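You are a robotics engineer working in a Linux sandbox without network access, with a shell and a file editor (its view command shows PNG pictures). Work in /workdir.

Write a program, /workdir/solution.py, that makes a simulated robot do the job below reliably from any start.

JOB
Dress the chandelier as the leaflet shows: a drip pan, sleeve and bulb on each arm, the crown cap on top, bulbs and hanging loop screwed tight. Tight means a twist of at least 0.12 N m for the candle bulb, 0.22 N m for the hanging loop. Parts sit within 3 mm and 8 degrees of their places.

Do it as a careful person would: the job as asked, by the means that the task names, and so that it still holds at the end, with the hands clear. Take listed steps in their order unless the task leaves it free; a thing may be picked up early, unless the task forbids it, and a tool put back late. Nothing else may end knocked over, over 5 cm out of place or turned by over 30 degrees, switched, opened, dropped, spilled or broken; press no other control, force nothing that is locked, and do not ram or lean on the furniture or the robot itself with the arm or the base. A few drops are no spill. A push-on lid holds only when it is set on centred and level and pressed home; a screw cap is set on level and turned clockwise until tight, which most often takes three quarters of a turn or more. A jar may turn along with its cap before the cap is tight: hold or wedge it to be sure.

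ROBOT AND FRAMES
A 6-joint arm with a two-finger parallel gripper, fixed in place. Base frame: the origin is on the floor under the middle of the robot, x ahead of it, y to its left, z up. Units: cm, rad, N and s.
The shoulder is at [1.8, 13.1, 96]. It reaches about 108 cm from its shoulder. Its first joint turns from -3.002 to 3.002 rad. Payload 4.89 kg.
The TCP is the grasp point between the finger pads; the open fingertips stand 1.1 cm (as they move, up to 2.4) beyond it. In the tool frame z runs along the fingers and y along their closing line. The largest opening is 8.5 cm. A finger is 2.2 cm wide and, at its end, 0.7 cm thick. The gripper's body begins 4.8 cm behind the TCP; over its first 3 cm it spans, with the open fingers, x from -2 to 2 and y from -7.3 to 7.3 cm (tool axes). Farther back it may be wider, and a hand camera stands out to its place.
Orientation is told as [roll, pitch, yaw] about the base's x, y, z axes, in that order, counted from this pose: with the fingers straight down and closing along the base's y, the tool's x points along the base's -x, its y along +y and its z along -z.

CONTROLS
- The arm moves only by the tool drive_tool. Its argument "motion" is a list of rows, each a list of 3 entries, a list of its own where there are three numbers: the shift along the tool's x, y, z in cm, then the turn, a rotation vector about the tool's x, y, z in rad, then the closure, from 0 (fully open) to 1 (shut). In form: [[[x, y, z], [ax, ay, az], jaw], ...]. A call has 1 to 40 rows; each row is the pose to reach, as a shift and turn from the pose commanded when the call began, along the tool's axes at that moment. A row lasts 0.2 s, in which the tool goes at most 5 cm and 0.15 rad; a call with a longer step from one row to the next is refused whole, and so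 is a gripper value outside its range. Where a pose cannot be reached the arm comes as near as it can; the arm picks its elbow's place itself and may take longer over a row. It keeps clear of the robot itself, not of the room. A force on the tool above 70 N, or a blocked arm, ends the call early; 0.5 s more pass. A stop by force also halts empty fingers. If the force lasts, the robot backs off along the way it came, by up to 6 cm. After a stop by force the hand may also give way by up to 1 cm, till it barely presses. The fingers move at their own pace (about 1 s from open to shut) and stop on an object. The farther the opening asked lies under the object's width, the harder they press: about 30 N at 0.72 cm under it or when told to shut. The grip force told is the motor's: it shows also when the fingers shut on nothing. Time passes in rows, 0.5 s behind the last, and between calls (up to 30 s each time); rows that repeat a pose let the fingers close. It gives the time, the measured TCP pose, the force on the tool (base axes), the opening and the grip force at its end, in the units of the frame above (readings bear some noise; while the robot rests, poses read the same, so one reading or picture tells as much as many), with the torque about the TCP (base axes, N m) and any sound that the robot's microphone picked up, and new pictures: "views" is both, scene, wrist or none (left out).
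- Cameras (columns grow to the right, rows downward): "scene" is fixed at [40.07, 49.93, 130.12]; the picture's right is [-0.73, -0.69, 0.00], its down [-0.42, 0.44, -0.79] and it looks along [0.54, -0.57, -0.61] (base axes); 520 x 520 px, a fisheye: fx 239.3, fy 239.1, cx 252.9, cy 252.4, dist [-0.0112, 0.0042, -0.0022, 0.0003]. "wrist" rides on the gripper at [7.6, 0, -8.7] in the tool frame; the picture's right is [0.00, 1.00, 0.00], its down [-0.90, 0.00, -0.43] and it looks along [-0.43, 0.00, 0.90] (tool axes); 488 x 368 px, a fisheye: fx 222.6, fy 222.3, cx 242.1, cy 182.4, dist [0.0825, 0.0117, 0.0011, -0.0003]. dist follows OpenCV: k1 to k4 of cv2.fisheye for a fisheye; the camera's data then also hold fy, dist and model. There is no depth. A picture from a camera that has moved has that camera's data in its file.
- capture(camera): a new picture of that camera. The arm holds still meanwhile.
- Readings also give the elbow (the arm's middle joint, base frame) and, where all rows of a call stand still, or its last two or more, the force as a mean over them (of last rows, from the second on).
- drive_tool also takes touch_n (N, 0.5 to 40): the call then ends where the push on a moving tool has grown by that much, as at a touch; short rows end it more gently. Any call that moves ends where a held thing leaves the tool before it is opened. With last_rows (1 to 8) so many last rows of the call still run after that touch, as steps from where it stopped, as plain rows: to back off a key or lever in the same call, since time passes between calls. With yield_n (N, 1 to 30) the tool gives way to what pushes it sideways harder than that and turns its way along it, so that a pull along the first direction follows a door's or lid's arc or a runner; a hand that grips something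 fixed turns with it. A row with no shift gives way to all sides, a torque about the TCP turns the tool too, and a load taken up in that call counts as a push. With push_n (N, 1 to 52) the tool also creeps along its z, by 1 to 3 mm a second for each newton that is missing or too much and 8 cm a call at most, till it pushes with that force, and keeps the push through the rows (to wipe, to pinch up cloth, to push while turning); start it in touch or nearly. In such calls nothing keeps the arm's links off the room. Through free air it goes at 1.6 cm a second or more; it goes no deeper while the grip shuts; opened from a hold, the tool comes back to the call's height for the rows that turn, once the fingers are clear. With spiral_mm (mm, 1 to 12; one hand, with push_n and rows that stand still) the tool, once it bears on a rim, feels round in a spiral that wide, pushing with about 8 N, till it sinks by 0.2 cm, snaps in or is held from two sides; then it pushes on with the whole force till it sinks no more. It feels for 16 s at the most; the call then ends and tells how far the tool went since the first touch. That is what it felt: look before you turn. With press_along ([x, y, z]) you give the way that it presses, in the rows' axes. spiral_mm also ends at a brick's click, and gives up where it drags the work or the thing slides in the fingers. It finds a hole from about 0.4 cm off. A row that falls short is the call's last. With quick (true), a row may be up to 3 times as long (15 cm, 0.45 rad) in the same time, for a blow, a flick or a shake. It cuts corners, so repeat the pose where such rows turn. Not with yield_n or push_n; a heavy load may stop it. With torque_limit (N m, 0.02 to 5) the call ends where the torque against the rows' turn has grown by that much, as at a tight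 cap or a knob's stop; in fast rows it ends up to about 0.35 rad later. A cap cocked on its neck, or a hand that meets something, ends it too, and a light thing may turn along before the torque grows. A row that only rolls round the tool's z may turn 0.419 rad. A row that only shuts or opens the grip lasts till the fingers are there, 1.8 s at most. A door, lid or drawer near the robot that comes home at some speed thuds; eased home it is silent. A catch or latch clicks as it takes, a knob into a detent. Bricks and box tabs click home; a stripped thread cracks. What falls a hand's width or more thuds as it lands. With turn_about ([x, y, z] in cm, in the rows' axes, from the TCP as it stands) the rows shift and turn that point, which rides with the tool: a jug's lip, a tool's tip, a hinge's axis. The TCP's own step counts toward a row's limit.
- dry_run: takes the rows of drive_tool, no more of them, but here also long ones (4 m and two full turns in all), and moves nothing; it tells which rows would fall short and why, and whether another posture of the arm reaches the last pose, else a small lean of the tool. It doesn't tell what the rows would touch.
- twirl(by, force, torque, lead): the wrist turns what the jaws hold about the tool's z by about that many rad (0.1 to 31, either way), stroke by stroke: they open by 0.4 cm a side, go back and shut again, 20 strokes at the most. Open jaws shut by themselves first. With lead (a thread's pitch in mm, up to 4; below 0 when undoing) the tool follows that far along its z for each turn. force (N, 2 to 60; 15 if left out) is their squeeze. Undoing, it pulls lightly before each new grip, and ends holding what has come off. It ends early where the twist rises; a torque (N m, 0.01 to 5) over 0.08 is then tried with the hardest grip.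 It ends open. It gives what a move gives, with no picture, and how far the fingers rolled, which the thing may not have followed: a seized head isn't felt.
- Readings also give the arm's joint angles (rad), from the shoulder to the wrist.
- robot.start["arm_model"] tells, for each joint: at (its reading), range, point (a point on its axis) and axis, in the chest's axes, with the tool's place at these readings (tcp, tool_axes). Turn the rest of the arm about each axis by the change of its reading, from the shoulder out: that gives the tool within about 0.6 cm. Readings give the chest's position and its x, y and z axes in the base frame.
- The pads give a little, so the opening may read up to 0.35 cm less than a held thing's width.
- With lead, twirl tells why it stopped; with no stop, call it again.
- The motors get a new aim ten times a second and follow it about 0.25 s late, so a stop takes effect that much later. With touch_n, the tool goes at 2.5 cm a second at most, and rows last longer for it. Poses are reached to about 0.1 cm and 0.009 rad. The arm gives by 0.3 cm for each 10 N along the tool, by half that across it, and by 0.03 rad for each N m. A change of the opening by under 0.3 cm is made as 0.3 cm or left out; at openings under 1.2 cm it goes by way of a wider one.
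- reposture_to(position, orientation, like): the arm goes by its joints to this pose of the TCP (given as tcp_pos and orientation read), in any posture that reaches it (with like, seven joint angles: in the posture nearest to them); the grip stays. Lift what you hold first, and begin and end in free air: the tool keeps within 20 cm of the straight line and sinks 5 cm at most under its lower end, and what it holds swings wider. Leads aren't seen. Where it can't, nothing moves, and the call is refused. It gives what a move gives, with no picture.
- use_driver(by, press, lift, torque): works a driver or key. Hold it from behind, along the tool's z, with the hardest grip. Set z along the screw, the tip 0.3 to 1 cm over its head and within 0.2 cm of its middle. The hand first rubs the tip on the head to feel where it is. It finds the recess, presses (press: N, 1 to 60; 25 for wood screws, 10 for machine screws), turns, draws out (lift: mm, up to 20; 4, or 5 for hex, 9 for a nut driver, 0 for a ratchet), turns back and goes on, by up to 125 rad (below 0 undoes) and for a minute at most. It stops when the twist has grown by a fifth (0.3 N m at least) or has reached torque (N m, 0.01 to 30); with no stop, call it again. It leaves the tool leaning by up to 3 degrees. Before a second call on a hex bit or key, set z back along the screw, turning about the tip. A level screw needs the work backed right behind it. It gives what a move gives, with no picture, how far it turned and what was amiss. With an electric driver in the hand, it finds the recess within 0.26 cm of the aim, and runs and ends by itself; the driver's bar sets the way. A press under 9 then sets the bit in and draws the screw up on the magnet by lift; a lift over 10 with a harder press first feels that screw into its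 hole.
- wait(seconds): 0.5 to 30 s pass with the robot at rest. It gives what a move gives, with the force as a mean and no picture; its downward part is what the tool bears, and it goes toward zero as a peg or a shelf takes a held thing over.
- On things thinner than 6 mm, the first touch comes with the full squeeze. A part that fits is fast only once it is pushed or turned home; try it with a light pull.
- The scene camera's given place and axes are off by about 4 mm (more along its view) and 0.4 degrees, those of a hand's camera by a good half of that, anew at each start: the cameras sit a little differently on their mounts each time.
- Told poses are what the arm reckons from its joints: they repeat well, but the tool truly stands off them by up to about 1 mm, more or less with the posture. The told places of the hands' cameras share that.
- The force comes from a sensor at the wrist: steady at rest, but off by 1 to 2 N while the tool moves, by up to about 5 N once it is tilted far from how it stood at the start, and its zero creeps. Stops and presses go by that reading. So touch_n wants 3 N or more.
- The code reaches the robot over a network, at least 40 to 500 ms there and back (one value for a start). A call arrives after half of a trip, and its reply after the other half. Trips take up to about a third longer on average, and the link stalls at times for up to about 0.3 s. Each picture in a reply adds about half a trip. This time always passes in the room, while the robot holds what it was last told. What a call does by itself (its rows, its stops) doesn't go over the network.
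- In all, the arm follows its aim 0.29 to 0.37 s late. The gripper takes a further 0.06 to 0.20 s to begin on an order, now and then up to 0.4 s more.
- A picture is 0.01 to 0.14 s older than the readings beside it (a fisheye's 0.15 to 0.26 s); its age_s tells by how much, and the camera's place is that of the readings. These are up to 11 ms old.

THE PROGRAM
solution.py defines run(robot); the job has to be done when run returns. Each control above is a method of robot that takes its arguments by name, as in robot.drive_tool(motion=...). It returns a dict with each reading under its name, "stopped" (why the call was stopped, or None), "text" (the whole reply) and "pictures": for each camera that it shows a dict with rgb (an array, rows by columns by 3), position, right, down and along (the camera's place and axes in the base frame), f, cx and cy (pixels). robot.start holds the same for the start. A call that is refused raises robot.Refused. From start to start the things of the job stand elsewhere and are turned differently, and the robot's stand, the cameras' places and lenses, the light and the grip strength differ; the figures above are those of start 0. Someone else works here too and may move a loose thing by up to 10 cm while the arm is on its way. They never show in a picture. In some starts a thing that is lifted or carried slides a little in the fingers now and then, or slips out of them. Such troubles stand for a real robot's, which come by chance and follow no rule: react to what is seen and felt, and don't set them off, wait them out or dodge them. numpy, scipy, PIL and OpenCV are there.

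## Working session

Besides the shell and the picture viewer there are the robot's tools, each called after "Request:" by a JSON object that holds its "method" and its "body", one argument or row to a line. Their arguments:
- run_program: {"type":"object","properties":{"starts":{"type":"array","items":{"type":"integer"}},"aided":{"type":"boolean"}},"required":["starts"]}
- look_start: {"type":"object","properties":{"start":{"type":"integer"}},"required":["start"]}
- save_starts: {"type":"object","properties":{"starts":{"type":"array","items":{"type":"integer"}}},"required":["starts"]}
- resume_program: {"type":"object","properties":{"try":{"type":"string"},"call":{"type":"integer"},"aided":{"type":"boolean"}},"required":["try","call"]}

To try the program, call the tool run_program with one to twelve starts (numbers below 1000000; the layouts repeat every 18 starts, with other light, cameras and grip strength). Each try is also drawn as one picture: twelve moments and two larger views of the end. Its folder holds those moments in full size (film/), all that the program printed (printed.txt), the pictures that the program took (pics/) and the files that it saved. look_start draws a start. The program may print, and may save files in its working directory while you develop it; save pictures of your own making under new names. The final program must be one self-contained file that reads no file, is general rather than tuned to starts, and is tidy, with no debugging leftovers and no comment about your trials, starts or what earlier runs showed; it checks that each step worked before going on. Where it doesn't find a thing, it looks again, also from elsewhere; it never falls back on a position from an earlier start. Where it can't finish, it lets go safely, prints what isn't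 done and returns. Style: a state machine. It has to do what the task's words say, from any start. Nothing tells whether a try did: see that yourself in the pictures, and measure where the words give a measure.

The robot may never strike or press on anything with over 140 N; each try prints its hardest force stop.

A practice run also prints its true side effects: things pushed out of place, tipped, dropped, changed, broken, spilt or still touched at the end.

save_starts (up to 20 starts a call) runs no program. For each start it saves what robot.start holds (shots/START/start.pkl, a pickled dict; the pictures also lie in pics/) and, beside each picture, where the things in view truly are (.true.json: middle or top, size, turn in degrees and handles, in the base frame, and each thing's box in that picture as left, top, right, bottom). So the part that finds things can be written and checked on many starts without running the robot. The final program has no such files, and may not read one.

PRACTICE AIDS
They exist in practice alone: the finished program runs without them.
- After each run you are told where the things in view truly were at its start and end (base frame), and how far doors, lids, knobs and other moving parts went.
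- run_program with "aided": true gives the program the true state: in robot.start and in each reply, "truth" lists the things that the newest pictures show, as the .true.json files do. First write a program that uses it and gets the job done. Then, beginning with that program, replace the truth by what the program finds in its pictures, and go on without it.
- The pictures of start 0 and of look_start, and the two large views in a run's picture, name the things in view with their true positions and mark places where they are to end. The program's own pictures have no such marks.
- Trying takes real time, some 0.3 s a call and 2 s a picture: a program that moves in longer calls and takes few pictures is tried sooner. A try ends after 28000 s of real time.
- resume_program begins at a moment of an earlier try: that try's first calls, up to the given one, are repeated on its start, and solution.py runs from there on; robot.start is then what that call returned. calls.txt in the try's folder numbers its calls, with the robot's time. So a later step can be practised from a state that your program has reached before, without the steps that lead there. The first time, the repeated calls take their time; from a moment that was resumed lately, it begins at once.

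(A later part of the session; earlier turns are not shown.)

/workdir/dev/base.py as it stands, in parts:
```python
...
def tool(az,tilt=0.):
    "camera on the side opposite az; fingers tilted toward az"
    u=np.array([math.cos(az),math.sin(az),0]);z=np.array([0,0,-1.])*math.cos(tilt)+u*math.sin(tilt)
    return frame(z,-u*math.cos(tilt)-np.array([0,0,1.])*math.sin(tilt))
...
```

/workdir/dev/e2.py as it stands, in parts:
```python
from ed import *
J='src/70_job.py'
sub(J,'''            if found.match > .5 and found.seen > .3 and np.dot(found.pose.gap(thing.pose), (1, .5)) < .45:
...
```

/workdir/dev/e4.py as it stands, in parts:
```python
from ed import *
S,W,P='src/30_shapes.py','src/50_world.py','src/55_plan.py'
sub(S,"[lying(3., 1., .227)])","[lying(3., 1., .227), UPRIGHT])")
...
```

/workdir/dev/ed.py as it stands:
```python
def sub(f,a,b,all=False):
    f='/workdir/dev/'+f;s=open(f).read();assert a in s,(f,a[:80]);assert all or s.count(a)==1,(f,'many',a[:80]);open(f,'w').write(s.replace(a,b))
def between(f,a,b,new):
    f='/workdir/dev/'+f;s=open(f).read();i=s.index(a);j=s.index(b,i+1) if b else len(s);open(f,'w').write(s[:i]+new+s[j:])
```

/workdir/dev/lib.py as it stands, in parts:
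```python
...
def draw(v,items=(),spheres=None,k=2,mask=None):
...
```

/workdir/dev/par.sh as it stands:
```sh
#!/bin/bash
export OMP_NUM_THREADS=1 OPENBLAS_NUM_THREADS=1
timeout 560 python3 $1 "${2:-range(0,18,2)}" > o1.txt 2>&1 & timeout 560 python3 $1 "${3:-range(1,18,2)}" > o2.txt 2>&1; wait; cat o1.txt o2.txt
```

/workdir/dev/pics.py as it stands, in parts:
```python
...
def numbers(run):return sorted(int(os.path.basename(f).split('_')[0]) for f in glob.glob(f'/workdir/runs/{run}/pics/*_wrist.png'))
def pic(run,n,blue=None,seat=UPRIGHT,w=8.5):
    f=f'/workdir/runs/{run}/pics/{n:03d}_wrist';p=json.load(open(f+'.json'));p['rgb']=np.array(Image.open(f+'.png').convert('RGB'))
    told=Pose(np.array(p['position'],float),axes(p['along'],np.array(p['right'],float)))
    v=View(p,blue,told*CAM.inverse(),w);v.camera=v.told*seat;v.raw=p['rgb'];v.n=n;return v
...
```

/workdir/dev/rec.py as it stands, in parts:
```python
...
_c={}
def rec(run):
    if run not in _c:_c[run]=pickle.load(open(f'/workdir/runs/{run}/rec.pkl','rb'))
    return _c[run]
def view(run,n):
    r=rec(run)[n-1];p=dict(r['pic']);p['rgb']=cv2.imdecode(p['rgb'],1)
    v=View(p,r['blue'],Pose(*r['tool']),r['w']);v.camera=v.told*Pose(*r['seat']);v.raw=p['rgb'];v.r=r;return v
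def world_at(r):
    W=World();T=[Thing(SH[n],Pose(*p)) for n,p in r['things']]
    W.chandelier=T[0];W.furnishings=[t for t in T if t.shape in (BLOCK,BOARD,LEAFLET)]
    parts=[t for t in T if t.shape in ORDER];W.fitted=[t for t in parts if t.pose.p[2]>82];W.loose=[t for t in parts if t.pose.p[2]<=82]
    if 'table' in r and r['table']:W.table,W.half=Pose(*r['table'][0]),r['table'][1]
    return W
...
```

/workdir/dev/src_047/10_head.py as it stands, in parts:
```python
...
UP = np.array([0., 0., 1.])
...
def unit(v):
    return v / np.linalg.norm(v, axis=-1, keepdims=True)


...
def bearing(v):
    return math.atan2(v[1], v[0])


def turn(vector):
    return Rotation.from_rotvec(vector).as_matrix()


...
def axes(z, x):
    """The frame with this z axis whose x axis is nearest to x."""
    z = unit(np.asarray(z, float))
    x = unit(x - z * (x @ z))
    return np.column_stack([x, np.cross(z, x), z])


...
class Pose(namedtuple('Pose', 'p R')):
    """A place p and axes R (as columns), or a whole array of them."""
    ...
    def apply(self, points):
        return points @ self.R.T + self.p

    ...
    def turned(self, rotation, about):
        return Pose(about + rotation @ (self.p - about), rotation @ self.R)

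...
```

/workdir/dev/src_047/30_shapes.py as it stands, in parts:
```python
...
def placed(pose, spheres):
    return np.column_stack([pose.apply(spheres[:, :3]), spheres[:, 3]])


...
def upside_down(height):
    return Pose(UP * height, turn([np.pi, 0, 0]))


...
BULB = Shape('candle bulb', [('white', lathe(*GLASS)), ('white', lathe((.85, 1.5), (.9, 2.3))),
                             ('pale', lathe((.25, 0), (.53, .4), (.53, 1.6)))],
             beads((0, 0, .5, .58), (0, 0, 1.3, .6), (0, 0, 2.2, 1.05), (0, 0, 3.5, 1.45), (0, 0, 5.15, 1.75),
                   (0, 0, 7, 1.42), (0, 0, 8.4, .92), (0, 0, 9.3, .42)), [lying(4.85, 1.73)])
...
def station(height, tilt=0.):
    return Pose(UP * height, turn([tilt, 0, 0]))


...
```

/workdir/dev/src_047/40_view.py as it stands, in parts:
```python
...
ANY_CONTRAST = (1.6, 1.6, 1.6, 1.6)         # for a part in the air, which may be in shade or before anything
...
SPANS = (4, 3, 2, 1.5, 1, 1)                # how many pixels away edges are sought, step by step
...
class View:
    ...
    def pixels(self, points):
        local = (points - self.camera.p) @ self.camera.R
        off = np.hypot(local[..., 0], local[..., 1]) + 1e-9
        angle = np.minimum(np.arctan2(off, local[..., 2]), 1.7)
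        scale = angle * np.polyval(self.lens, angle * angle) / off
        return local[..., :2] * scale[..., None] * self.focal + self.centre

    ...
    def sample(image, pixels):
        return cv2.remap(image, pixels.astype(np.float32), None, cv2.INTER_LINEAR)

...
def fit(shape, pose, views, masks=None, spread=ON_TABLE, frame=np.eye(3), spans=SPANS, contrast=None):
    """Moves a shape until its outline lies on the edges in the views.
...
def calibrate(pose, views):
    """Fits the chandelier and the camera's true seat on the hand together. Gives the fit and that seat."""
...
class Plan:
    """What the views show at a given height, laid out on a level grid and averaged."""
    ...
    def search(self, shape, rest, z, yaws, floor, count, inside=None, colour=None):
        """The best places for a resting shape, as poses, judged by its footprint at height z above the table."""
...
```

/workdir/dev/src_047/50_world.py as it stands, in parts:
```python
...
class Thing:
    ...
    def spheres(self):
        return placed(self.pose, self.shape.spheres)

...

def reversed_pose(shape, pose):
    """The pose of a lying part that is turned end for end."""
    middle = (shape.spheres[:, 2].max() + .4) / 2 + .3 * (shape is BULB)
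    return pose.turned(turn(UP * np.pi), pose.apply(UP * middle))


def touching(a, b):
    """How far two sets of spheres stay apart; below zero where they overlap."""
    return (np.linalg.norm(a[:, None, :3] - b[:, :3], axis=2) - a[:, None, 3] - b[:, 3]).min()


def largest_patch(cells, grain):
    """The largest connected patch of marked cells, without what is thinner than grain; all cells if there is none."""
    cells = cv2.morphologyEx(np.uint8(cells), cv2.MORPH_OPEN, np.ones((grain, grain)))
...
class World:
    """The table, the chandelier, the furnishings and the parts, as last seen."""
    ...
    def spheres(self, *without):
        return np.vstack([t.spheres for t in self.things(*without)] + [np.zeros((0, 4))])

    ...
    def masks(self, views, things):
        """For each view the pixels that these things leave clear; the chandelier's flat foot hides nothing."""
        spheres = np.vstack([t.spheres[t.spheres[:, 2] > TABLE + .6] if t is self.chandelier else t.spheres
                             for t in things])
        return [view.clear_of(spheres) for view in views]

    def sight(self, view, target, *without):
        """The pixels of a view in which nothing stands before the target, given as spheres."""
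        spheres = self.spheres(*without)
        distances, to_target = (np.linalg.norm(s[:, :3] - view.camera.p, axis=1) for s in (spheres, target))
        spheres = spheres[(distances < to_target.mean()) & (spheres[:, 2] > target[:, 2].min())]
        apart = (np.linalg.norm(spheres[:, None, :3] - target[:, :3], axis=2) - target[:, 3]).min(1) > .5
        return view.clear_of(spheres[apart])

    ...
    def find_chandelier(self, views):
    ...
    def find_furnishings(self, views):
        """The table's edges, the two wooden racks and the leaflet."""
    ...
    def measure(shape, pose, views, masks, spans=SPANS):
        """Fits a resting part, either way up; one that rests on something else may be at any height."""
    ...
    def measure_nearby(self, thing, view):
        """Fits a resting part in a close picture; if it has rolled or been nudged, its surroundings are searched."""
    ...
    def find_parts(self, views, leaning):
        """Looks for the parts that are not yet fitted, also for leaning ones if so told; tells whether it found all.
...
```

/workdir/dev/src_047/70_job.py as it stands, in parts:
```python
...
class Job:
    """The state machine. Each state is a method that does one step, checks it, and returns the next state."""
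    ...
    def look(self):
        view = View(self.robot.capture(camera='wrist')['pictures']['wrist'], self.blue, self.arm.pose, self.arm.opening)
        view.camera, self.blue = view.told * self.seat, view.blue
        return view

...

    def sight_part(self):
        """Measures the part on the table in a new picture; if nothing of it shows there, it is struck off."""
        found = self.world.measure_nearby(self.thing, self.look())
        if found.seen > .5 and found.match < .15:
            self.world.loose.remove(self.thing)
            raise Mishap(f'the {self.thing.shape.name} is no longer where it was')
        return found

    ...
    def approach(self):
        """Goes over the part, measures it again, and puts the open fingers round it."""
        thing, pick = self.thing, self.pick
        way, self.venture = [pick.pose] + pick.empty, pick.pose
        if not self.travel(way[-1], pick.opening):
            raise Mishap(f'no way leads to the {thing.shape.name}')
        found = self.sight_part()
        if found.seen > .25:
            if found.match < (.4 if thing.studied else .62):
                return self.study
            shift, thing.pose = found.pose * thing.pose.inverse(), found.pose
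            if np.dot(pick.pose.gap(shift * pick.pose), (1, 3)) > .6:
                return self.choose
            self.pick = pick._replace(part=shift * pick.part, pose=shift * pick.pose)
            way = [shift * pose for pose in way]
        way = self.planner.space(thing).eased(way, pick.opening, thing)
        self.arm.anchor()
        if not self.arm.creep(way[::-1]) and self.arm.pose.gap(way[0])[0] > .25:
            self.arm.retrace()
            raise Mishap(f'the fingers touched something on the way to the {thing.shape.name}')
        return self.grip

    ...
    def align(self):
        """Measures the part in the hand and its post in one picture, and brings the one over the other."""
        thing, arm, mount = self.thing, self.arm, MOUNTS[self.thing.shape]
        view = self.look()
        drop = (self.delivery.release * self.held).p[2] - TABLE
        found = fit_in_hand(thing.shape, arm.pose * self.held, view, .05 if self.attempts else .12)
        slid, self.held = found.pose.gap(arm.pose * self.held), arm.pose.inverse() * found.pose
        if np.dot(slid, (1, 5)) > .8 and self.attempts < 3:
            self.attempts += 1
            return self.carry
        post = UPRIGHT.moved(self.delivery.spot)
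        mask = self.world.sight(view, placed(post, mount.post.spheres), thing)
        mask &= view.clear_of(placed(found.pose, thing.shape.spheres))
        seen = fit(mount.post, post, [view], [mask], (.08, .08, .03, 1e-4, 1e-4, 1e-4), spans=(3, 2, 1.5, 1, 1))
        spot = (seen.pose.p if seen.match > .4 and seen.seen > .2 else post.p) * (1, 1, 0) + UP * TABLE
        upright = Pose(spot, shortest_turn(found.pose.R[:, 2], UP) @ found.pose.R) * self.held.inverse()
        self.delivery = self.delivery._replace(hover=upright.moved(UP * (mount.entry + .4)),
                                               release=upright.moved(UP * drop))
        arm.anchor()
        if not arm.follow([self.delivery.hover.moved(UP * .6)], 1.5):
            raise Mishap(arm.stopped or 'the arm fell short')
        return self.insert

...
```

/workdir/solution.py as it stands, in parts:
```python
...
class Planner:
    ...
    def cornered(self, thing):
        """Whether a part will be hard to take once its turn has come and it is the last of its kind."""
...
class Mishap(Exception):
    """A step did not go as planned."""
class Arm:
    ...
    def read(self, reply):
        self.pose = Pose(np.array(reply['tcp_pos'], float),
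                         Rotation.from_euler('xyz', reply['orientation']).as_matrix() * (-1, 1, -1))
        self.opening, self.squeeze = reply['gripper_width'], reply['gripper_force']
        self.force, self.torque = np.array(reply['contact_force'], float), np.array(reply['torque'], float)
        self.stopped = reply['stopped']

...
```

```bash
cd /workdir/dev; cat > w1.py <<'P'
from rec import *
import rec as RR
def flip(pose):return pose*Pose(UP*10.3,turn([np.pi,0,0]))
out=[]
runs=[r.split('/')[-2] for r in sorted(glob.glob('/workdir/runs/0[34]*/rec.pkl'))]
for run in runs[int(sys.argv[1])::2]:
    R=rec(run)
    for n,r in enumerate(R,1):
        for s,a,b in r['fits']:
            if s!='candle bulb' or r['state'] not in ('approach','grip','set_down','align'):continue
            v=view(run,n);W=world_at(r);a,b=Pose(*a),Pose(*b)
            t=min([t for t in W.loose+W.fitted if t.shape is BULB],key=lambda t:np.linalg.norm(t.pose.p-a.p))
            if r['state']=='align':
                f=[fit(BULB,p,[v],None,(.12,.1,.3,.02,.025,.02),v.tool.R,(8,6)+SPANS,ANY_CONTRAST) for p in (b,flip(b))]
            else:
                m=[W.sight(v,placed(b,BULB.spheres),t)]
                f=[W.measure(BULB,b,[v],m),W.measure(BULB,flip(b),[v],m,(8,6)+SPANS)]
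            ang=np.degrees(np.arccos(unit(v.camera.p-b.apply(UP*5))@b.R[:,2]))
            print(run,n,r['state'],f'{ang:.0f} {f[0].match:.2f} {f[0].seen:.2f} {f[1].match:.2f} {f[1].seen:.2f} {f[0].match-f[1].match:.2f}',flush=True)
    RR._c.clear()
P
./par.sh w1.py 0 1 > w1.txt; wc -l w1.txt; python3 - <<'P'
import numpy as np
L=[l.split() for l in open('/workdir/dev/w1.txt') if l.startswith('0')]
for st in ('approach','grip','set_down','align'):
    A=np.array([[float(x) for x in l[3:]] for l in L if l[2]==st]);print(st,len(A))
    for lo,hi in ((0,30),(30,50),(50,70),(70,110),(110,140),(140,181)):
        B=A[(A[:,0]>=lo)&(A[:,0]<hi)]
        if len(B):print('  ',lo,hi,len(B),'right',np.percentile(B[:,1],(0,10,50)).round(2),'wrong',np.percentile(B[:,3],(50,90,100)).round(2),'diff',np.percentile(B[:,5],(0,10,50)).round(2))
for l in L:
    if float(l[-1])<.03:print(*l)
P
```

```text
563 w1.txt
approach 194
   0 30 1 right [0.88 0.88 0.88] wrong [0.74 0.74 0.74] diff [0.14 0.14 0.14]
   30 50 1 right [0.88 0.88 0.88] wrong [0.6 0.6 0.6] diff [0.27 0.27 0.27]
   50 70 31 right [0.18 0.89 0.93] wrong [0.69 0.7  0.71] diff [0.02 0.23 0.24]
   70 110 124 right [0.12 0.8  0.86] wrong [0.68 0.7  0.81] diff [-0.04  0.14  0.19]
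   110 140 34 right [0.72 0.75 0.8 ] wrong [0.68 0.72 0.77] diff [0.06 0.07 0.12]
   140 181 3 right [0.7  0.71 0.73] wrong [0.67 0.69 0.69] diff [0.03 0.04 0.06]
grip 189
   0 30 2 right [0.46 0.47 0.53] wrong [0.36 0.47 0.5 ] diff [0.1  0.11 0.16]
   30 50 1 right [0.9 0.9 0.9] wrong [0.53 0.53 0.53] diff [0.37 0.37 0.37]
   50 70 26 right [0.84 0.9  0.93] wrong [0.63 0.64 0.64] diff [0.28 0.29 0.3 ]
   70 110 87 right [0.65 0.76 0.79] wrong [0.77 0.79 0.81] diff [-0.04 -0.01  0.02]
   110 140 59 right [0.1  0.49 0.66] wrong [0.64 0.74 0.78] diff [-0.1  -0.08  0.01]
   140 181 14 right [0.36 0.46 0.55] wrong [0.62 0.67 0.68] diff [-0.12 -0.1  -0.02]
set_down 76
   0 30 1 right [0.9 0.9 0.9] wrong [0.78 0.78 0.78] diff [0.12 0.12 0.12]
   50 70 13 right [0.88 0.89 0.9 ] wrong [0.68 0.69 0.69] diff [0.19 0.21 0.23]
   70 110 31 right [0.75 0.78 0.83] wrong [0.68 0.77 0.86] diff [-0.01  0.01  0.16]
   110 140 28 right [0.7  0.75 0.78] wrong [0.68 0.71 0.72] diff [0.05 0.07 0.11]
   140 181 3 right [0.72 0.72 0.74] wrong [0.71 0.73 0.74] diff [0.02 0.02 0.03]
align 104
   0 30 1 right [0.92 0.92 0.92] wrong [0.74 0.74 0.74] diff [0.18 0.18 0.18]
   50 70 2 right [0.69 0.7  0.74] wrong [0.56 0.65 0.67] diff [0.12 0.13 0.18]
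   70 110 84 right [0.56 0.65 0.74] wrong [0.63 0.7  0.75] diff [0.   0.05 0.11]
   110 140 17 right [0.71 0.73 0.78] wrong [0.6  0.66 0.68] diff [0.11 0.13 0.21]
030_start72 61 grip 98 0.79 0.83 0.78 0.80 0.01
030_start72 83 align 77 0.75 0.56 0.75 0.51 0.00
030_start78 77 grip 87 0.78 0.80 0.76 0.76 0.02
030_start78 94 grip 87 0.65 0.81 0.66 0.76 -0.01
030_start84 23 grip 139 0.57 0.52 0.63 0.55 -0.06
030_start84 83 grip 87 0.81 0.80 0.79 0.76 0.02
030_start84 90 grip 87 0.80 0.82 0.79 0.77 0.01
030_start84 104 grip 97 0.79 0.85 0.80 0.80 -0.01
030_start87 18 grip 156 0.45 0.46 0.53 0.39 -0.09
030_start87 19 set_down 145 0.74 1.00 0.71 1.00 0.02
030_start87 88 grip 88 0.79 0.79 0.78 0.75 0.02
030_start87 102 grip 111 0.70 0.86 0.74 0.84 -0.04
030_start87 109 grip 157 0.49 1.00 0.52 1.00 -0.04
030_start87 112 grip 88 0.80 0.78 0.78 0.74 0.02
031_start73 22 grip 133 0.40 0.29 0.48 0.30 -0.08
031_start73 74 grip 87 0.79 0.78 0.78 0.74 0.01
031_start73 81 grip 107 0.71 0.86 0.74 0.82 -0.03
031_start75 67 grip 115 0.76 0.93 0.74 0.88 0.02
031_start75 74 grip 107 0.77 0.86 0.77 0.81 0.01
031_start80 22 grip 147 0.67 0.73 0.68 0.82 -0.01
031_start80 79 grip 97 0.79 0.82 0.78 0.79 0.01
031_start80 93 grip 98 0.80 0.84 0.78 0.80 0.02
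031_start82 82 grip 88 0.74 0.75 0.73 0.72 0.01
031_start82 89 grip 99 0.71 0.79 0.75 0.77 -0.04
031_start85 21 grip 140 0.57 0.59 0.62 0.63 -0.05
031_start85 56 grip 116 0.71 0.91 0.74 0.86 -0.03
031_start85 70 grip 87 0.79 0.80 0.77 0.76 0.02
031_start85 77 grip 97 0.77 0.83 0.78 0.79 -0.01
038_start122 16 grip 136 0.64 0.74 0.72 0.74 -0.08
041_start14 34 grip 132 0.57 0.54 0.64 0.54 -0.07
041_start50 30 grip 133 0.52 0.43 0.56 0.38 -0.05
041_start50 33 grip 138 0.68 0.60 0.69 0.61 -0.01
041_start86 18 grip 139 0.65 0.51 0.69 0.66 -0.04
043_start122 16 grip 114 0.55 0.31 0.58 0.25 -0.03
043_start122 58 grip 87 0.79 0.79 0.80 0.75 -0.01
043_start140 25 grip 121 0.43 0.32 0.52 0.26 -0.09
043_start140 54 approach 99 0.12 0.72 0.15 0.71 -0.04
043_start140 153 grip 116 0.74 0.87 0.74 0.82 -0.00
043_start140 160 grip 87 0.80 0.81 0.79 0.77 0.01
043_start32 51 grip 119 0.64 0.73 0.69 0.73 -0.05
043_start32 58 grip 89 0.80 0.73 0.79 0.69 0.01
043_start32 65 grip 89 0.79 0.73 0.78 0.69 0.02
043_start68 19 grip 113 0.57 0.34 0.59 0.29 -0.02
043_start68 20 set_down 102 0.78 0.51 0.77 0.42 0.01
043_start86 15 grip 115 0.60 0.31 0.61 0.25 -0.00
043_start86 53 grip 86 0.79 0.80 0.79 0.76 0.01
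043_start86 60 grip 116 0.73 0.85 0.72 0.80 0.01
046_start122 13 grip 115 0.46 0.31 0.54 0.24 -0.09
046_start140 25 grip 141 0.47 0.35 0.53 0.36 -0.06
030_start77 18 grip 133 0.44 0.31 0.54 0.37 -0.10
030_start77 84 grip 88 0.77 0.76 0.78 0.73 -0.01
030_start77 91 grip 121 0.71 0.87 0.71 0.82 0.00
030_start77 98 grip 88 0.77 0.79 0.78 0.74 -0.01
030_start79 61 grip 107 0.77 0.78 0.75 0.82 0.02
030_start79 76 align 78 0.69 0.45 0.69 0.42 0.01
030_start86 64 grip 87 0.78 0.80 0.77 0.75 0.01
030_start86 71 grip 126 0.69 1.00 0.69 0.93 0.00
030_start89 136 grip 108 0.76 0.84 0.79 0.81 -0.03
031_start74 19 grip 156 0.63 1.00 0.63 1.00 -0.00
031_start74 22 grip 148 0.54 0.65 0.66 0.71 -0.12
031_start74 60 grip 88 0.79 0.79 0.78 0.75 0.02
031_start74 66 approach 88 0.82 0.88 0.81 0.81 0.00
031_start74 67 grip 87 0.78 0.79 0.77 0.75 0.02
031_start74 74 grip 88 0.80 0.79 0.78 0.75 0.02
031_start74 81 grip 87 0.79 0.79 0.77 0.74 0.02
031_start76 82 grip 87 0.81 0.82 0.78 0.77 0.02
031_start76 96 grip 117 0.60 0.92 0.62 0.87 -0.02
031_start81 58 grip 88 0.77 0.80 0.78 0.76 -0.00
031_start81 65 grip 88 0.77 0.80 0.79 0.76 -0.02
031_start81 66 align 88 0.65 0.53 0.64 0.48 0.02
031_start81 72 grip 107 0.78 0.85 0.81 0.83 -0.02
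031_start81 79 grip 88 0.79 0.79 0.76 0.74 0.02
031_start83 59 grip 117 0.76 0.90 0.76 0.86 -0.00
031_start83 66 grip 87 0.81 0.79 0.79 0.75 0.02
031_start88 54 grip 89 0.80 0.75 0.77 0.70 0.02
031_start88 61 grip 108 0.75 0.82 0.75 0.80 -0.00
031_start88 68 grip 89 0.82 0.76 0.80 0.72 0.02
038_start14 37 grip 138 0.59 0.65 0.68 0.66 -0.09
038_start50 30 grip 136 0.68 0.32 0.65 0.55 0.02
041_start122 13 grip 115 0.52 0.31 0.51 0.24 0.01
041_start122 14 set_down 101 0.75 0.52 0.75 0.45 0.00
041_start32 16 grip 118 0.50 0.34 0.57 0.27 -0.07
041_start32 17 set_down 105 0.86 0.29 0.86 0.27 -0.00
043_start12 17 grip 110 0.76 0.90 0.76 0.85 -0.00
043_start12 83 grip 99 0.77 0.81 0.79 0.78 -0.02
043_start12 90 grip 88 0.77 0.75 0.80 0.72 -0.03
043_start12 91 align 88 0.69 0.49 0.68 0.45 0.01
043_start12 97 grip 141 0.52 0.61 0.63 0.62 -0.10
043_start12 100 grip 88 0.77 0.76 0.78 0.73 -0.02
043_start12 107 grip 141 0.59 0.58 0.61 0.60 -0.02
043_start12 110 grip 89 0.79 0.76 0.78 0.72 0.01
043_start14 31 grip 115 0.47 0.32 0.54 0.25 -0.08
043_start14 212 grip 116 0.72 0.85 0.70 0.82 0.02
043_start14 226 grip 87 0.79 0.80 0.78 0.76 0.02
043_start15 17 grip 157 0.50 0.46 0.49 0.36 0.01
043_start15 62 grip 110 0.76 0.89 0.78 0.83 -0.02
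043_start15 76 grip 133 0.69 0.81 0.69 0.81 -0.00
043_start7 75 grip 106 0.75 0.88 0.76 0.83 -0.01
046_start104 22 grip 108 0.75 0.90 0.74 0.85 0.00
046_start32 10 grip 119 0.50 0.32 0.60 0.25 -0.09
046_start32 11 set_down 102 0.83 0.41 0.84 0.34 -0.01
046_start32 12 approach 56 0.18 0.92 0.16 0.92 0.02
046_start68 10 grip 116 0.54 0.33 0.56 0.27 -0.02
```

```bash
cd /workdir/dev; cat > w2.py <<'P'
from rec import *
import rec as RR
def flip(pose):return pose*Pose(UP*10.3,turn([np.pi,0,0]))
def shade(view,pose,mask):
    side=axes(pose.R[:,2],view.camera.p-pose.p)[:,0]
    points=np.array([pose.apply(UP*h)+side*r for h,r in ((.5,.5),(.75,.5),(1.,.5),(1.25,.5),(1.9,.87),(2.3,.9),(2.7,1.1),(3.3,1.4))])
    px=view.pixels(points)[None];light,seen=view.sample(view.light,px)[0],view.sample(mask,px)[0]
    return (light[4:].mean()-light[:4].mean())*seen.all()
if __name__=='__main__':
  runs=[r.split('/')[-2] for r in sorted(glob.glob('/workdir/runs/0[34]*/rec.pkl'))]
  for run in runs[int(sys.argv[1])::2]:
    R=rec(run)
    for n,r in enumerate(R,1):
        for s,a,b in r['fits']:
            if s!='candle bulb' or r['state'] not in ('approach','grip','set_down','align'):continue
            v=view(run,n);W=world_at(r);a,b=Pose(*a),Pose(*b)
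            t=min([t for t in W.loose+W.fitted if t.shape is BULB],key=lambda t:np.linalg.norm(t.pose.p-a.p))
            if r['state']=='align':
                m=[v.free];f=[fit(BULB,p,[v],None,(.12,.1,.3,.02,.025,.02),v.tool.R,(8,6)+SPANS,ANY_CONTRAST) for p in (b,flip(b))]
            else:
                m=[W.sight(v,placed(b,BULB.spheres),t)]
                f=[W.measure(BULB,b,[v],m),W.measure(BULB,flip(b),[v],m,(8,6)+SPANS)]
            ang=np.degrees(np.arccos(unit(v.camera.p-b.apply(UP*5))@b.R[:,2]))
            print(run,n,r['state'],f'{ang:.0f} {f[0].match:.2f} {f[1].match:.2f}',*(f'{shade(v,x.pose,m[0]):.2f}' for x in f),flush=True)
    RR._c.clear()
P
./par.sh w2.py 0 1 > w2.txt; wc -l w2.txt; cat > w3.py <<'P'
import numpy as np
L=[l.split() for l in open('/workdir/dev/w2.txt') if l.startswith('0')]
for st in ('approach','grip','set_down','align'):
    A=np.array([[float(x) for x in l[3:]] for l in L if l[2]==st]);print(st,len(A))
    for lo,hi in ((0,50),(50,70),(70,110),(110,140),(140,181)):
        B=A[(A[:,0]>=lo)&(A[:,0]<hi)]
        if len(B):print('  ',lo,hi,len(B),'shade right',np.percentile(B[:,3],(0,10,50)).round(2),'wrong',np.percentile(B[:,4],(0,50,90,100)).round(2),*[('c',c,np.percentile(B[:,1]-B[:,2]+c*(B[:,3]-B[:,4]),(0,10,50)).round(2)) for c in (.15,.3)])
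for l in L:
    a=[float(x) for x in l[3:]]
    if a[1]-a[2]+.2*(a[3]-a[4])<.04 and l[2]!='grip':print(*l)
P
python3 w3.py
```

```text
563 w2.txt
approach 194
   0 50 2 shade right [0.09 0.11 0.21] wrong [0.05 0.06 0.07 0.07] ('c', 0.15, array([0.15, 0.16, 0.23])) ('c', 0.3, array([0.15, 0.17, 0.26]))
   50 70 31 shade right [0.48 0.62 0.73] wrong [0.05 0.14 0.29 0.53] ('c', 0.15, array([0.13, 0.29, 0.33])) ('c', 0.3, array([0.24, 0.34, 0.42]))
   70 110 124 shade right [0.   0.34 0.66] wrong [0.   0.43 0.59 1.06] ('c', 0.15, array([-0.03,  0.11,  0.22])) ('c', 0.3, array([-0.08,  0.09,  0.27]))
   110 140 34 shade right [0.18 0.24 0.48] wrong [0.   0.44 0.82 0.9 ] ('c', 0.15, array([-0.04,  0.05,  0.13])) ('c', 0.3, array([-0.14,  0.01,  0.13]))
   140 181 3 shade right [0.63 0.64 0.7 ] wrong [0.44 0.7  0.88 0.93] ('c', 0.15, array([-0.  ,  0.01,  0.07])) ('c', 0.3, array([-0.04, -0.02,  0.06]))
grip 189
   0 50 3 shade right [0.   0.   0.02] wrong [-0.13  0.15  0.23  0.25] ('c', 0.15, array([0.07, 0.11, 0.26])) ('c', 0.3, array([0.03, 0.08, 0.3 ]))
   50 70 26 shade right [0.   0.73 0.82] wrong [0.12 0.49 0.54 0.55] ('c', 0.15, array([0.28, 0.33, 0.35])) ('c', 0.3, array([0.25, 0.37, 0.4 ]))
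   70 110 87 shade right [0.   0.51 0.76] wrong [0.   0.   0.   0.45] ('c', 0.15, array([0.03, 0.08, 0.13])) ('c', 0.3, array([0.03, 0.15, 0.25]))
   110 140 59 shade right [-0.31 -0.17  0.26] wrong [0.   0.   0.29 1.5 ] ('c', 0.15, array([-0.12, -0.07,  0.06])) ('c', 0.3, array([-0.26, -0.1 ,  0.09]))
   140 181 14 shade right [0.25 0.31 0.76] wrong [-0.06  0.    0.27  0.65] ('c', 0.15, array([-0.07,  0.01,  0.07])) ('c', 0.3, array([-0.04, -0.02,  0.18]))
set_down 76
   0 50 1 shade right [0.08 0.08 0.08] wrong [0. 0. 0. 0.] ('c', 0.15, array([0.13, 0.13, 0.13])) ('c', 0.3, array([0.14, 0.14, 0.14]))
   50 70 13 shade right [0.35 0.38 0.56] wrong [0.11 0.28 0.31 0.45] ('c', 0.15, array([0.23, 0.25, 0.27])) ('c', 0.3, array([0.26, 0.27, 0.32]))
   70 110 31 shade right [0.   0.   0.39] wrong [0.   0.34 0.4  0.51] ('c', 0.15, array([-0.01,  0.05,  0.19])) ('c', 0.3, array([-0.01,  0.01,  0.21]))
   110 140 28 shade right [0.16 0.18 0.54] wrong [0.28 0.45 0.51 1.19] ('c', 0.15, array([-0.08,  0.04,  0.12])) ('c', 0.3, array([-0.23,  0.02,  0.13]))
   140 181 3 shade right [0.57 0.62 0.81] wrong [0.42 0.46 0.49 0.5 ] ('c', 0.15, array([0.04, 0.05, 0.09])) ('c', 0.3, array([0.05, 0.07, 0.15]))
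align 104
   0 50 1 shade right [-0.01 -0.01 -0.01] wrong [-0.24 -0.24 -0.24 -0.24] ('c', 0.15, array([0.21, 0.21, 0.21])) ('c', 0.3, array([0.25, 0.25, 0.25]))
   50 70 2 shade right [0.   0.   0.01] wrong [-0.2  -0.1  -0.02  0.  ] ('c', 0.15, array([0.12, 0.14, 0.2 ])) ('c', 0.3, array([0.13, 0.14, 0.22]))
   70 110 84 shade right [-0.14  0.13  0.41] wrong [ 0. -0. -0.  0.] ('c', 0.15, array([0.01, 0.08, 0.18])) ('c', 0.3, array([0.02, 0.11, 0.25]))
   110 140 17 shade right [0.07 0.19 0.26] wrong [0.   0.   0.   0.02] ('c', 0.15, array([0.14, 0.19, 0.26])) ('c', 0.3, array([0.17, 0.21, 0.29]))
031_start73 18 approach 114 0.80 0.72 0.24 0.86
031_start75 73 approach 95 0.83 0.69 0.34 1.06
041_start14 35 set_down 119 0.78 0.71 0.18 1.19
043_start140 54 approach 99 0.12 0.15 0.18 0.19
043_start68 20 set_down 102 0.78 0.77 0.00 0.00
030_start77 17 approach 110 0.84 0.77 0.18 0.88
030_start77 31 approach 118 0.75 0.69 0.19 0.30
030_start77 33 set_down 120 0.76 0.69 0.29 0.50
030_start79 76 align 78 0.69 0.69 0.07 -0.00
031_start74 18 approach 140 0.70 0.67 0.70 0.93
041_start32 17 set_down 105 0.86 0.86 -0.00 0.00
043_start12 96 approach 129 0.75 0.68 0.39 0.61
043_start15 77 set_down 121 0.77 0.71 0.17 0.51
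046_start104 20 set_down 106 0.81 0.70 0.12 0.51
046_start32 11 set_down 102 0.83 0.84 -0.00 -0.00
```

```bash
cd /workdir/dev; cat ed.py; cat > /tmp/e.py <<'P'
from ed import *
sub('src/50_world.py','''def reversed_pose(shape, pose):
    """The pose of a lying part that is turned end for end."""
    middle = (shape.spheres[:, 2].max() + .4) / 2 + .3 * (shape is BULB)
    return pose.turned(turn(UP * np.pi), pose.apply(UP * middle))
''','''def reversed_pose(shape, pose):
    """The pose of a sleeve or bulb that is turned end for end."""
    return pose * upside_down(10.3 if shape is BULB else 7.2)


def wrong_way_round(shape, found, view, mask):
    """Whether a fit is of a bulb that matches better when turned end for end; from afar its two ends look alike."""
    if shape is not BULB or found.match < .3:
        return False
    fits = [fit(shape, pose, [view], [mask], (.3, .3, .3, .04, .04, .04), spans=(8, 6) + SPANS, contrast=ANY_CONTRAST)
            for pose in (found.pose, reversed_pose(shape, found.pose))]
    return fits[1].match > fits[0].match + .025
''')
P
PYTHONPATH=. python3 /tmp/e.py; cat > w4.py <<'P'
from rec import *
import rec as RR
def both(b,v,m):
    o=[]
    for spread,c in (((.3,.3,.3,.04,.04,.04),ANY_CONTRAST),((.3,.3,.3,.04,.04,.04),None),((.15,.15,.15,.02,.02,.02),ANY_CONTRAST)):
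        f=[fit(BULB,p,[v],[m],spread,spans=(8,6)+SPANS,contrast=c) for p in (b,reversed_pose(BULB,b))]
        o.append(f[0].match-f[1].match)
    return o
if __name__=='__main__':
  runs=[r.split('/')[-2] for r in sorted(glob.glob('/workdir/runs/0[34]*/rec.pkl'))]
  for run in runs[int(sys.argv[1])::2]:
    R=rec(run)
    for n,r in enumerate(R,1):
        for s,a,b in r['fits']:
            if s!='candle bulb' or r['state'] not in ('approach','set_down','align'):continue
            v=view(run,n);W=world_at(r);a,b=Pose(*a),Pose(*b)
            t=min([t for t in W.loose+W.fitted if t.shape is BULB],key=lambda t:np.linalg.norm(t.pose.p-a.p))
            m=v.free if r['state']=='align' else W.sight(v,placed(b,BULB.spheres),t)
            ang=np.degrees(np.arccos(unit(v.camera.p-b.apply(UP*5))@b.R[:,2]))
            print(run,n,r['state'],f'{ang:.0f}',*(f'{x:.2f}' for x in both(b,v,m)),flush=True)
    RR._c.clear()
P
./par.sh w4.py 0 1 > w4.txt; python3 - <<'P'
import numpy as np
L=[l.split() for l in open('/workdir/dev/w4.txt') if l.startswith('0')]
for st in ('approach','set_down','align'):
    A=np.array([[float(x) for x in l[3:]] for l in L if l[2]==st]);print(st,len(A))
    for lo,hi in ((0,50),(50,70),(70,110),(110,140),(140,181)):
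        B=A[(A[:,0]>=lo)&(A[:,0]<hi)]
        if len(B):print('  ',lo,hi,len(B),*[np.percentile(B[:,k],(0,10,50)).round(2) for k in (1,2,3)])
for l in L:
    if min(float(x) for x in l[4:])<.0:print(*l)
P
cat > w5.py <<'P'
from pics import *
from w4 import both
run='048_start149';N=numbers(run)[1:];V=[];blue=None
for n in N[:16]:
    v=pic(run,n,blue);V.append(v);blue=v.blue
W=World();assert W.find_chandelier(V[:12]);f,seat=calibrate(W.chandelier.pose,V);W.chandelier.pose=f.pose;W.find_furnishings(V);W.find_parts(V,False)
for t in W.loose:
    if t.shape is BULB:
        m=W.masks(V,[W.chandelier]);print(t.middle,np.degrees(bearing(t.pose.R[:,2])).round(),[round(W.measure(BULB,p,V,m).match,2) for p in (t.pose,reversed_pose(BULB,t.pose))])
V2=[pic(run,n,blue,seat) for n in (469,471,473,476,478,480,482,485,487,489,491,493)]
W.loose=[];W.find_parts(V2,False)
for t in W.loose:
    if t.shape is BULB:
        m=W.masks(V2,[W.chandelier]);print('2nd',t.middle,np.degrees(bearing(t.pose.R[:,2])).round(),[round(W.measure(BULB,p,V2,m).match,2) for p in (t.pose,reversed_pose(BULB,t.pose))])
ims=[]
for n,w in ((461,5.25),(610,5.25),(615,5.25),(629,5.05),(634,5.25),(644,3.4),(781,5.25),(789,3.4)):
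    v=pic(run,n,blue,seat,w)
    if n in (644,789,781):
        starts=[Pose(v.tool.apply(np.array([0,0,z])),axes(-UP,np.array([1.,0,0])))*station(-5.15) for z in (1.,1.5,2,5,6,7)]
        if n==781:starts=[Pose(np.array([68.2,-16.5,z]),axes(-UP,np.array([1.,0,0]))) for z in (98.,98.5,99)]
        f=max((fit(BULB,p,[v],None,(1,1,1,.1,.1,.1),spans=(12,8,6)+SPANS,contrast=ANY_CONTRAST) for p in starts),key=lambda f:f.match)
    else:
        pl=Plan([v],[v.free],v.camera.p-20,v.camera.p+20,.3);S=pl.search(BULB,BULB.rests[0],1.75,np.arange(15)*np.pi/15,.1,4)
        f=max((W.measure(BULB,p,[v],[v.free],(12,8,6)+SPANS) for s in S for p in (s,reversed_pose(BULB,s))),key=lambda f:f.match)
    g=fit(BULB,reversed_pose(BULB,f.pose),[v],None,(.15,.15,.15,.02,.02,.02),spans=(8,6)+SPANS,contrast=ANY_CONTRAST)
    print(n,round(f.match,2),'from the wrong fit',np.round(both(g.pose,v,v.free),2),wrong_way_round(BULB,g,v,v.free),wrong_way_round(BULB,f,v,v.free));ims.append(draw(v,[(BULB,f.pose,(0,255,0)),(BULB,g.pose,(0,0,255))],k=1))
cv2.imwrite('/tmp/a.png',np.vstack([np.hstack(ims[:4]),np.hstack(ims[4:])]))
P
python3 w5.py
```

```text
def sub(f,a,b,all=False):
    f='/workdir/dev/'+f;s=open(f).read();assert a in s,(f,a[:80]);assert all or s.count(a)==1,(f,'many',a[:80]);open(f,'w').write(s.replace(a,b))
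def between(f,a,b,new):
    f='/workdir/dev/'+f;s=open(f).read();i=s.index(a);j=s.index(b,i+1) if b else len(s);open(f,'w').write(s[:i]+new+s[j:])
approach 194
   0 50 2 [0.14 0.15 0.18] [0.15 0.16 0.2 ] [0.15 0.16 0.2 ]
   50 70 31 [0.04 0.14 0.17] [0.02 0.23 0.24] [0.05 0.15 0.17]
   70 110 124 [0.  0.1 0.2] [-0.02  0.12  0.19] [0.03 0.11 0.19]
   110 140 34 [0.   0.05 0.11] [0.06 0.08 0.13] [0.01 0.04 0.11]
   140 181 3 [0.03 0.03 0.05] [0.03 0.04 0.06] [0.02 0.03 0.05]
set_down 76
   0 50 1 [0.12 0.12 0.12] [0.14 0.14 0.14] [0.12 0.12 0.12]
   50 70 13 [0.18 0.19 0.22] [0.2  0.2  0.24] [0.18 0.18 0.2 ]
   70 110 31 [-0.14 -0.02  0.14] [-0.13  0.01  0.16] [-0.03  0.02  0.14]
   110 140 28 [0.04 0.04 0.1 ] [0.05 0.07 0.1 ] [0.04 0.04 0.1 ]
   140 181 3 [0.   0.   0.02] [0.01 0.01 0.01] [0.01 0.01 0.03]
align 104
   0 50 1 [0.17 0.17 0.17] [0.18 0.18 0.18] [0.17 0.17 0.17]
   50 70 2 [0.13 0.14 0.19] [0.15 0.16 0.18] [0.14 0.15 0.2 ]
   70 110 84 [-0.01  0.04  0.1 ] [0.01 0.07 0.13] [-0.02  0.04  0.09]
   110 140 17 [0.11 0.12 0.16] [0.16 0.18 0.22] [0.1  0.11 0.19]
043_start140 54 approach 99 0.00 -0.02 0.03
043_start68 20 set_down 102 -0.03 -0.00 -0.03
031_start74 66 approach 88 0.07 -0.01 0.07
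031_start88 76 align 78 -0.01 0.11 0.09
041_start122 14 set_down 101 -0.02 0.01 -0.01
041_start32 17 set_down 105 -0.14 -0.13 0.02
043_start12 91 align 88 0.01 0.04 -0.02
046_start32 11 set_down 102 -0.03 -0.01 -0.03
[77.141 -8.862 75.73 ] 21.0 [np.float64(0.94), np.float64(0.82)]
[ 96.753 -24.446  75.73 ] -128.0 [np.float64(0.93), np.float64(0.82)]
[ 94.892 -36.581  75.73 ] 153.0 [np.float64(0.89), np.float64(0.84)]
[60.932  3.584 75.73 ] 10.0 [np.float64(0.86), np.float64(0.81)]
2nd [42.529 39.515 75.73 ] 10.0 [np.float64(0.95), np.float64(0.8)]
2nd [ 98.999 -32.015  75.73 ] -12.0 [np.float64(0.83), np.float64(0.82)]
461 0.88 from the wrong fit [-0.28 -0.28 -0.25] True False
610 0.92 from the wrong fit [-0.28 -0.28 -0.28] True False
615 0.93 from the wrong fit [-0.28 -0.29 -0.28] True False
629 0.92 from the wrong fit [-0.26 -0.28 -0.27] True False
634 0.82 from the wrong fit [-0.11 -0.13 -0.11] True False
644 0.77 from the wrong fit [-0.23 -0.08 -0.23] True False
781 0.74 from the wrong fit [-0.06 -0.15 -0.05] True False
789 0.86 from the wrong fit [-0.29 -0.3  -0.31] True False
```

View /tmp/a.png

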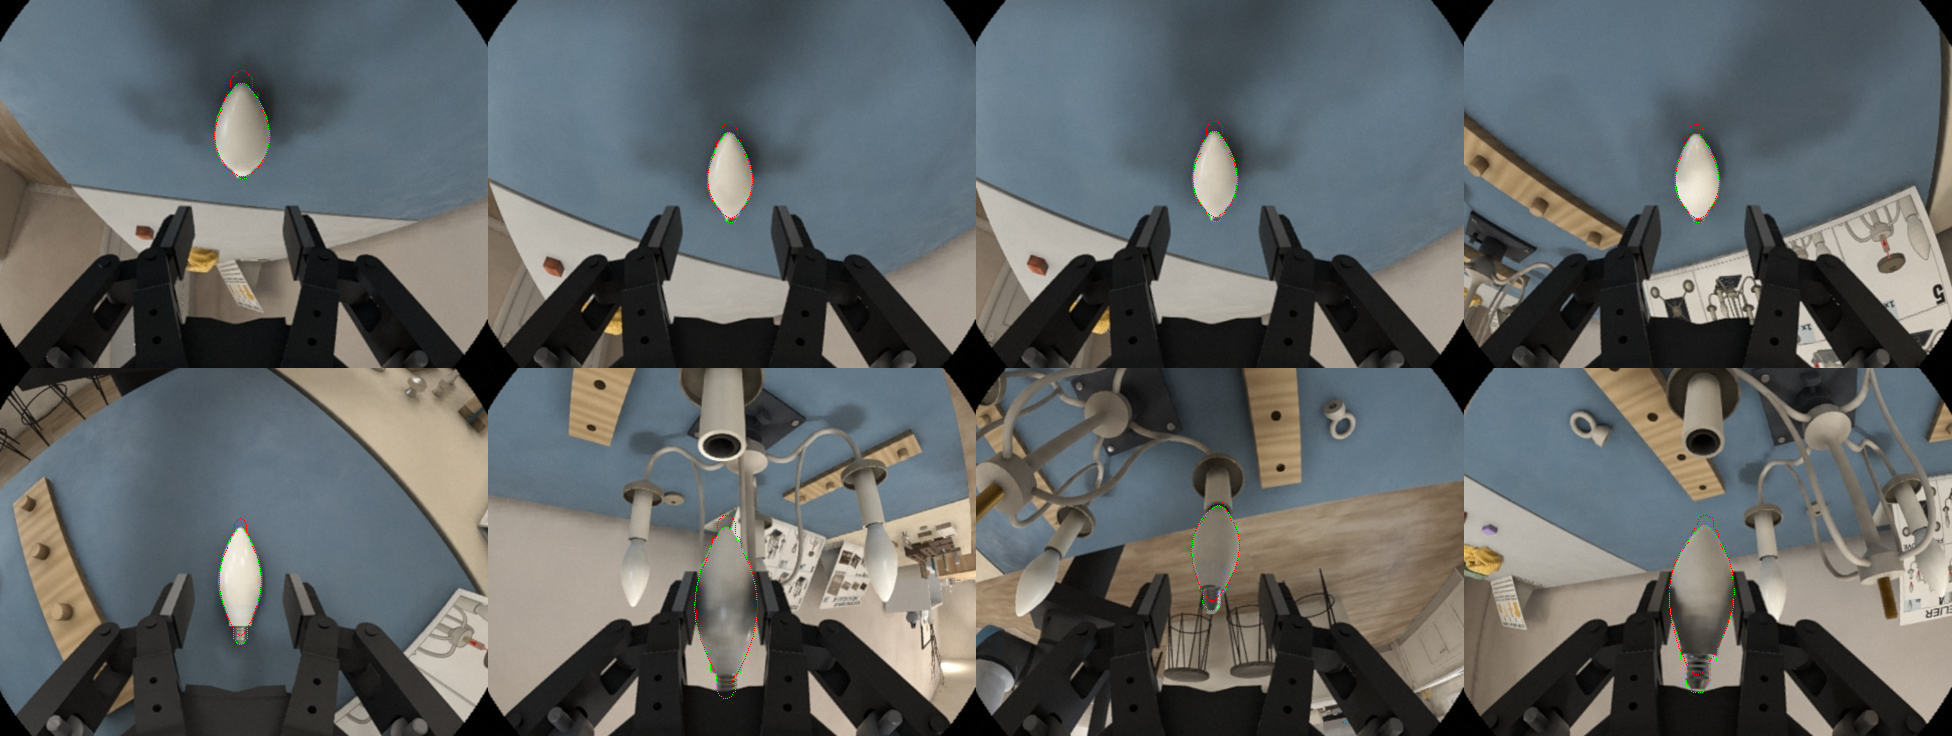

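```bash
cd /workdir/dev; cat > /tmp/e.py <<'P'
from ed import *
sub('src/50_world.py','''    if shape is not BULB or found.match < .3:
        return False
    fits = [fit(shape, pose, [view], [mask], (.3, .3, .3, .04, .04, .04), spans=(8, 6) + SPANS, contrast=ANY_CONTRAST)
            for pose in (found.pose, reversed_pose(shape, found.pose))]
    return fits[1].match > fits[0].match + .025
''','''    if shape is not BULB or found.seen < .25:
        return False
    as_is, turned = (fit(shape, pose, [view], [mask], (.3, .3, .3, .04, .04, .04), spans=(8, 6) + SPANS).match
                     for pose in (found.pose, reversed_pose(shape, found.pose)))
    return turned > max(as_is + .04, .45)
''')
f='src/70_job.py'
sub(f,'''    def sight_part(self):
        """Measures the part on the table in a new picture; if nothing of it shows there, it is struck off."""
        found = self.world.measure_nearby(self.thing, self.look())
''','''    def sight_part(self, view):
        """Measures the part on the table in a picture; if nothing of it shows there, it is struck off."""
        found = self.world.measure_nearby(self.thing, view)
''')
sub(f,'''        found = self.sight_part()
        if found.seen > .25:
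''','''        view = self.look()
        found = self.sight_part(view)
        if wrong_way_round(thing.shape, found, view, self.world.sight(view, thing.spheres, thing)):
            thing.pose = reversed_pose(BULB, found.pose)
            return self.choose
        if found.seen > .25:
''')
sub(f,'self.sight_part()','self.sight_part(self.look())',all=True)
sub(f,'''        if np.dot(slid, (1, 5)) > .8 and self.attempts < 3:
''','''        if wrong_way_round(thing.shape, found, view, view.free):
            self.held, thing.pose = reversed_pose(BULB, self.held), reversed_pose(BULB, thing.pose)
            raise Mishap('the bulb is held end for end')
        if np.dot(slid, (1, 5)) > .8 and self.attempts < 3:
''')
P
PYTHONPATH=. python3 /tmp/e.py; ./build.sh; python3 lint.py; python3 w5.py | tail -8
cat > patch7.py <<'P'

# fault injection: after the first survey every bulb is believed to lie the other way round; for the 1st and 3rd bulb the approach check is off
_survey7 = Job.survey
def survey(self):
    r = _survey7(self)
    if not _S.get('flipped'):
        _S['flipped'] = True
        for t in self.world.loose:
            if t.shape is BULB: t.pose = reversed_pose(BULB, t.pose)
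        self.awkward = [t for t in self.world.loose if self.planner.cornered(t)]
    return r
Job.survey = survey
_wrong7 = wrong_way_round
def wrong_way_round(shape, found, view, mask):
    r = _wrong7(shape, found, view, mask); j = _S['job']
    if shape is BULB:
        off = _S['state'] == 'approach' and len(j.world.fitted) in (8, 10) and _S.get('caught') != len(j.world.fitted)
        if r and _S['state'] == 'align': _S['caught'] = len(j.world.fitted)
        L('   WRONGWAY', _S['state'], r, 'off' if off else '')
        return r and not off
    return r
_init7 = Job.__init__
def init(self, robot): _init7(self, robot); _S['job'] = self
Job.__init__ = init
P
./build.sh 14; cat patch7.py >> ../solution.py; python3 -c "compile(open('../solution.py').read(),'s','exec')"
```

```text
1861 lines
undefined set()
long []
461 0.88 from the wrong fit [-0.28 -0.28 -0.25] True False
610 0.92 from the wrong fit [-0.28 -0.28 -0.28] True False
615 0.93 from the wrong fit [-0.28 -0.29 -0.28] True False
629 0.92 from the wrong fit [-0.26 -0.28 -0.27] True False
634 0.82 from the wrong fit [-0.11 -0.13 -0.11] True False
644 0.77 from the wrong fit [-0.23 -0.08 -0.23] False False
781 0.74 from the wrong fit [-0.06 -0.15 -0.05] False False
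789 0.86 from the wrong fit [-0.29 -0.3  -0.31] True False
1932 lines
```

```bash
cd /workdir/dev; cat > /tmp/e.py <<'P'
from ed import *
between('src/50_world.py','def wrong_way_round','def touching','''def wrong_way_round(shape, found, view, mask):
    """Whether a fit is of a bulb that matches better when turned end for end; from afar its two ends look alike."""
    def match(pose):
        return np.mean([fit(BULB, pose, [view], [mask], (.3, .3, .3, .04, .04, .04), spans=(8, 6) + SPANS,
                            contrast=contrast).match for contrast in (None, ANY_CONTRAST)])
    return shape is BULB and found.seen > .25 and match(reversed_pose(BULB, found.pose)) > max(match(found.pose), .3) + .035


''')
sub('src/50_world.py','''    return shape is BULB and found.seen > .25 and match(reversed_pose(BULB, found.pose)) > max(match(found.pose), .3) + .035
''','''    if shape is not BULB or found.seen < .25:
        return False
    return match(reversed_pose(BULB, found.pose)) > max(match(found.pose), .3) + .035
''')
P
PYTHONPATH=. python3 /tmp/e.py; ./build.sh; python3 lint.py; python3 w5.py | tail -8; python3 - <<'P'
import numpy as np
L=[l.split() for l in open('/workdir/dev/w4.txt') if l.startswith('0')]
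for st in ('approach','align'):
    d=np.array([(float(l[4])+float(l[5]))/2 for l in L if l[2]==st]);print(st,len(d),'false flips',(d<-.035).sum(),'min',d.min(),'would be missed if reversed',(d<.035).sum())
P
./build.sh 14; cat patch7.py >> ../solution.py
```

```text
1862 lines
undefined set()
long []
461 0.88 from the wrong fit [-0.28 -0.28 -0.25] True False
610 0.92 from the wrong fit [-0.28 -0.28 -0.28] True False
615 0.93 from the wrong fit [-0.28 -0.29 -0.28] True False
629 0.92 from the wrong fit [-0.26 -0.28 -0.27] True False
634 0.82 from the wrong fit [-0.11 -0.13 -0.11] True False
644 0.77 from the wrong fit [-0.23 -0.08 -0.23] True False
781 0.74 from the wrong fit [-0.06 -0.15 -0.05] True False
789 0.86 from the wrong fit [-0.29 -0.3  -0.31] True False
approach 194 false flips 0 min -0.01 would be missed if reversed 3
align 104 false flips 0 min 0.025 would be missed if reversed 3
1933 lines
```

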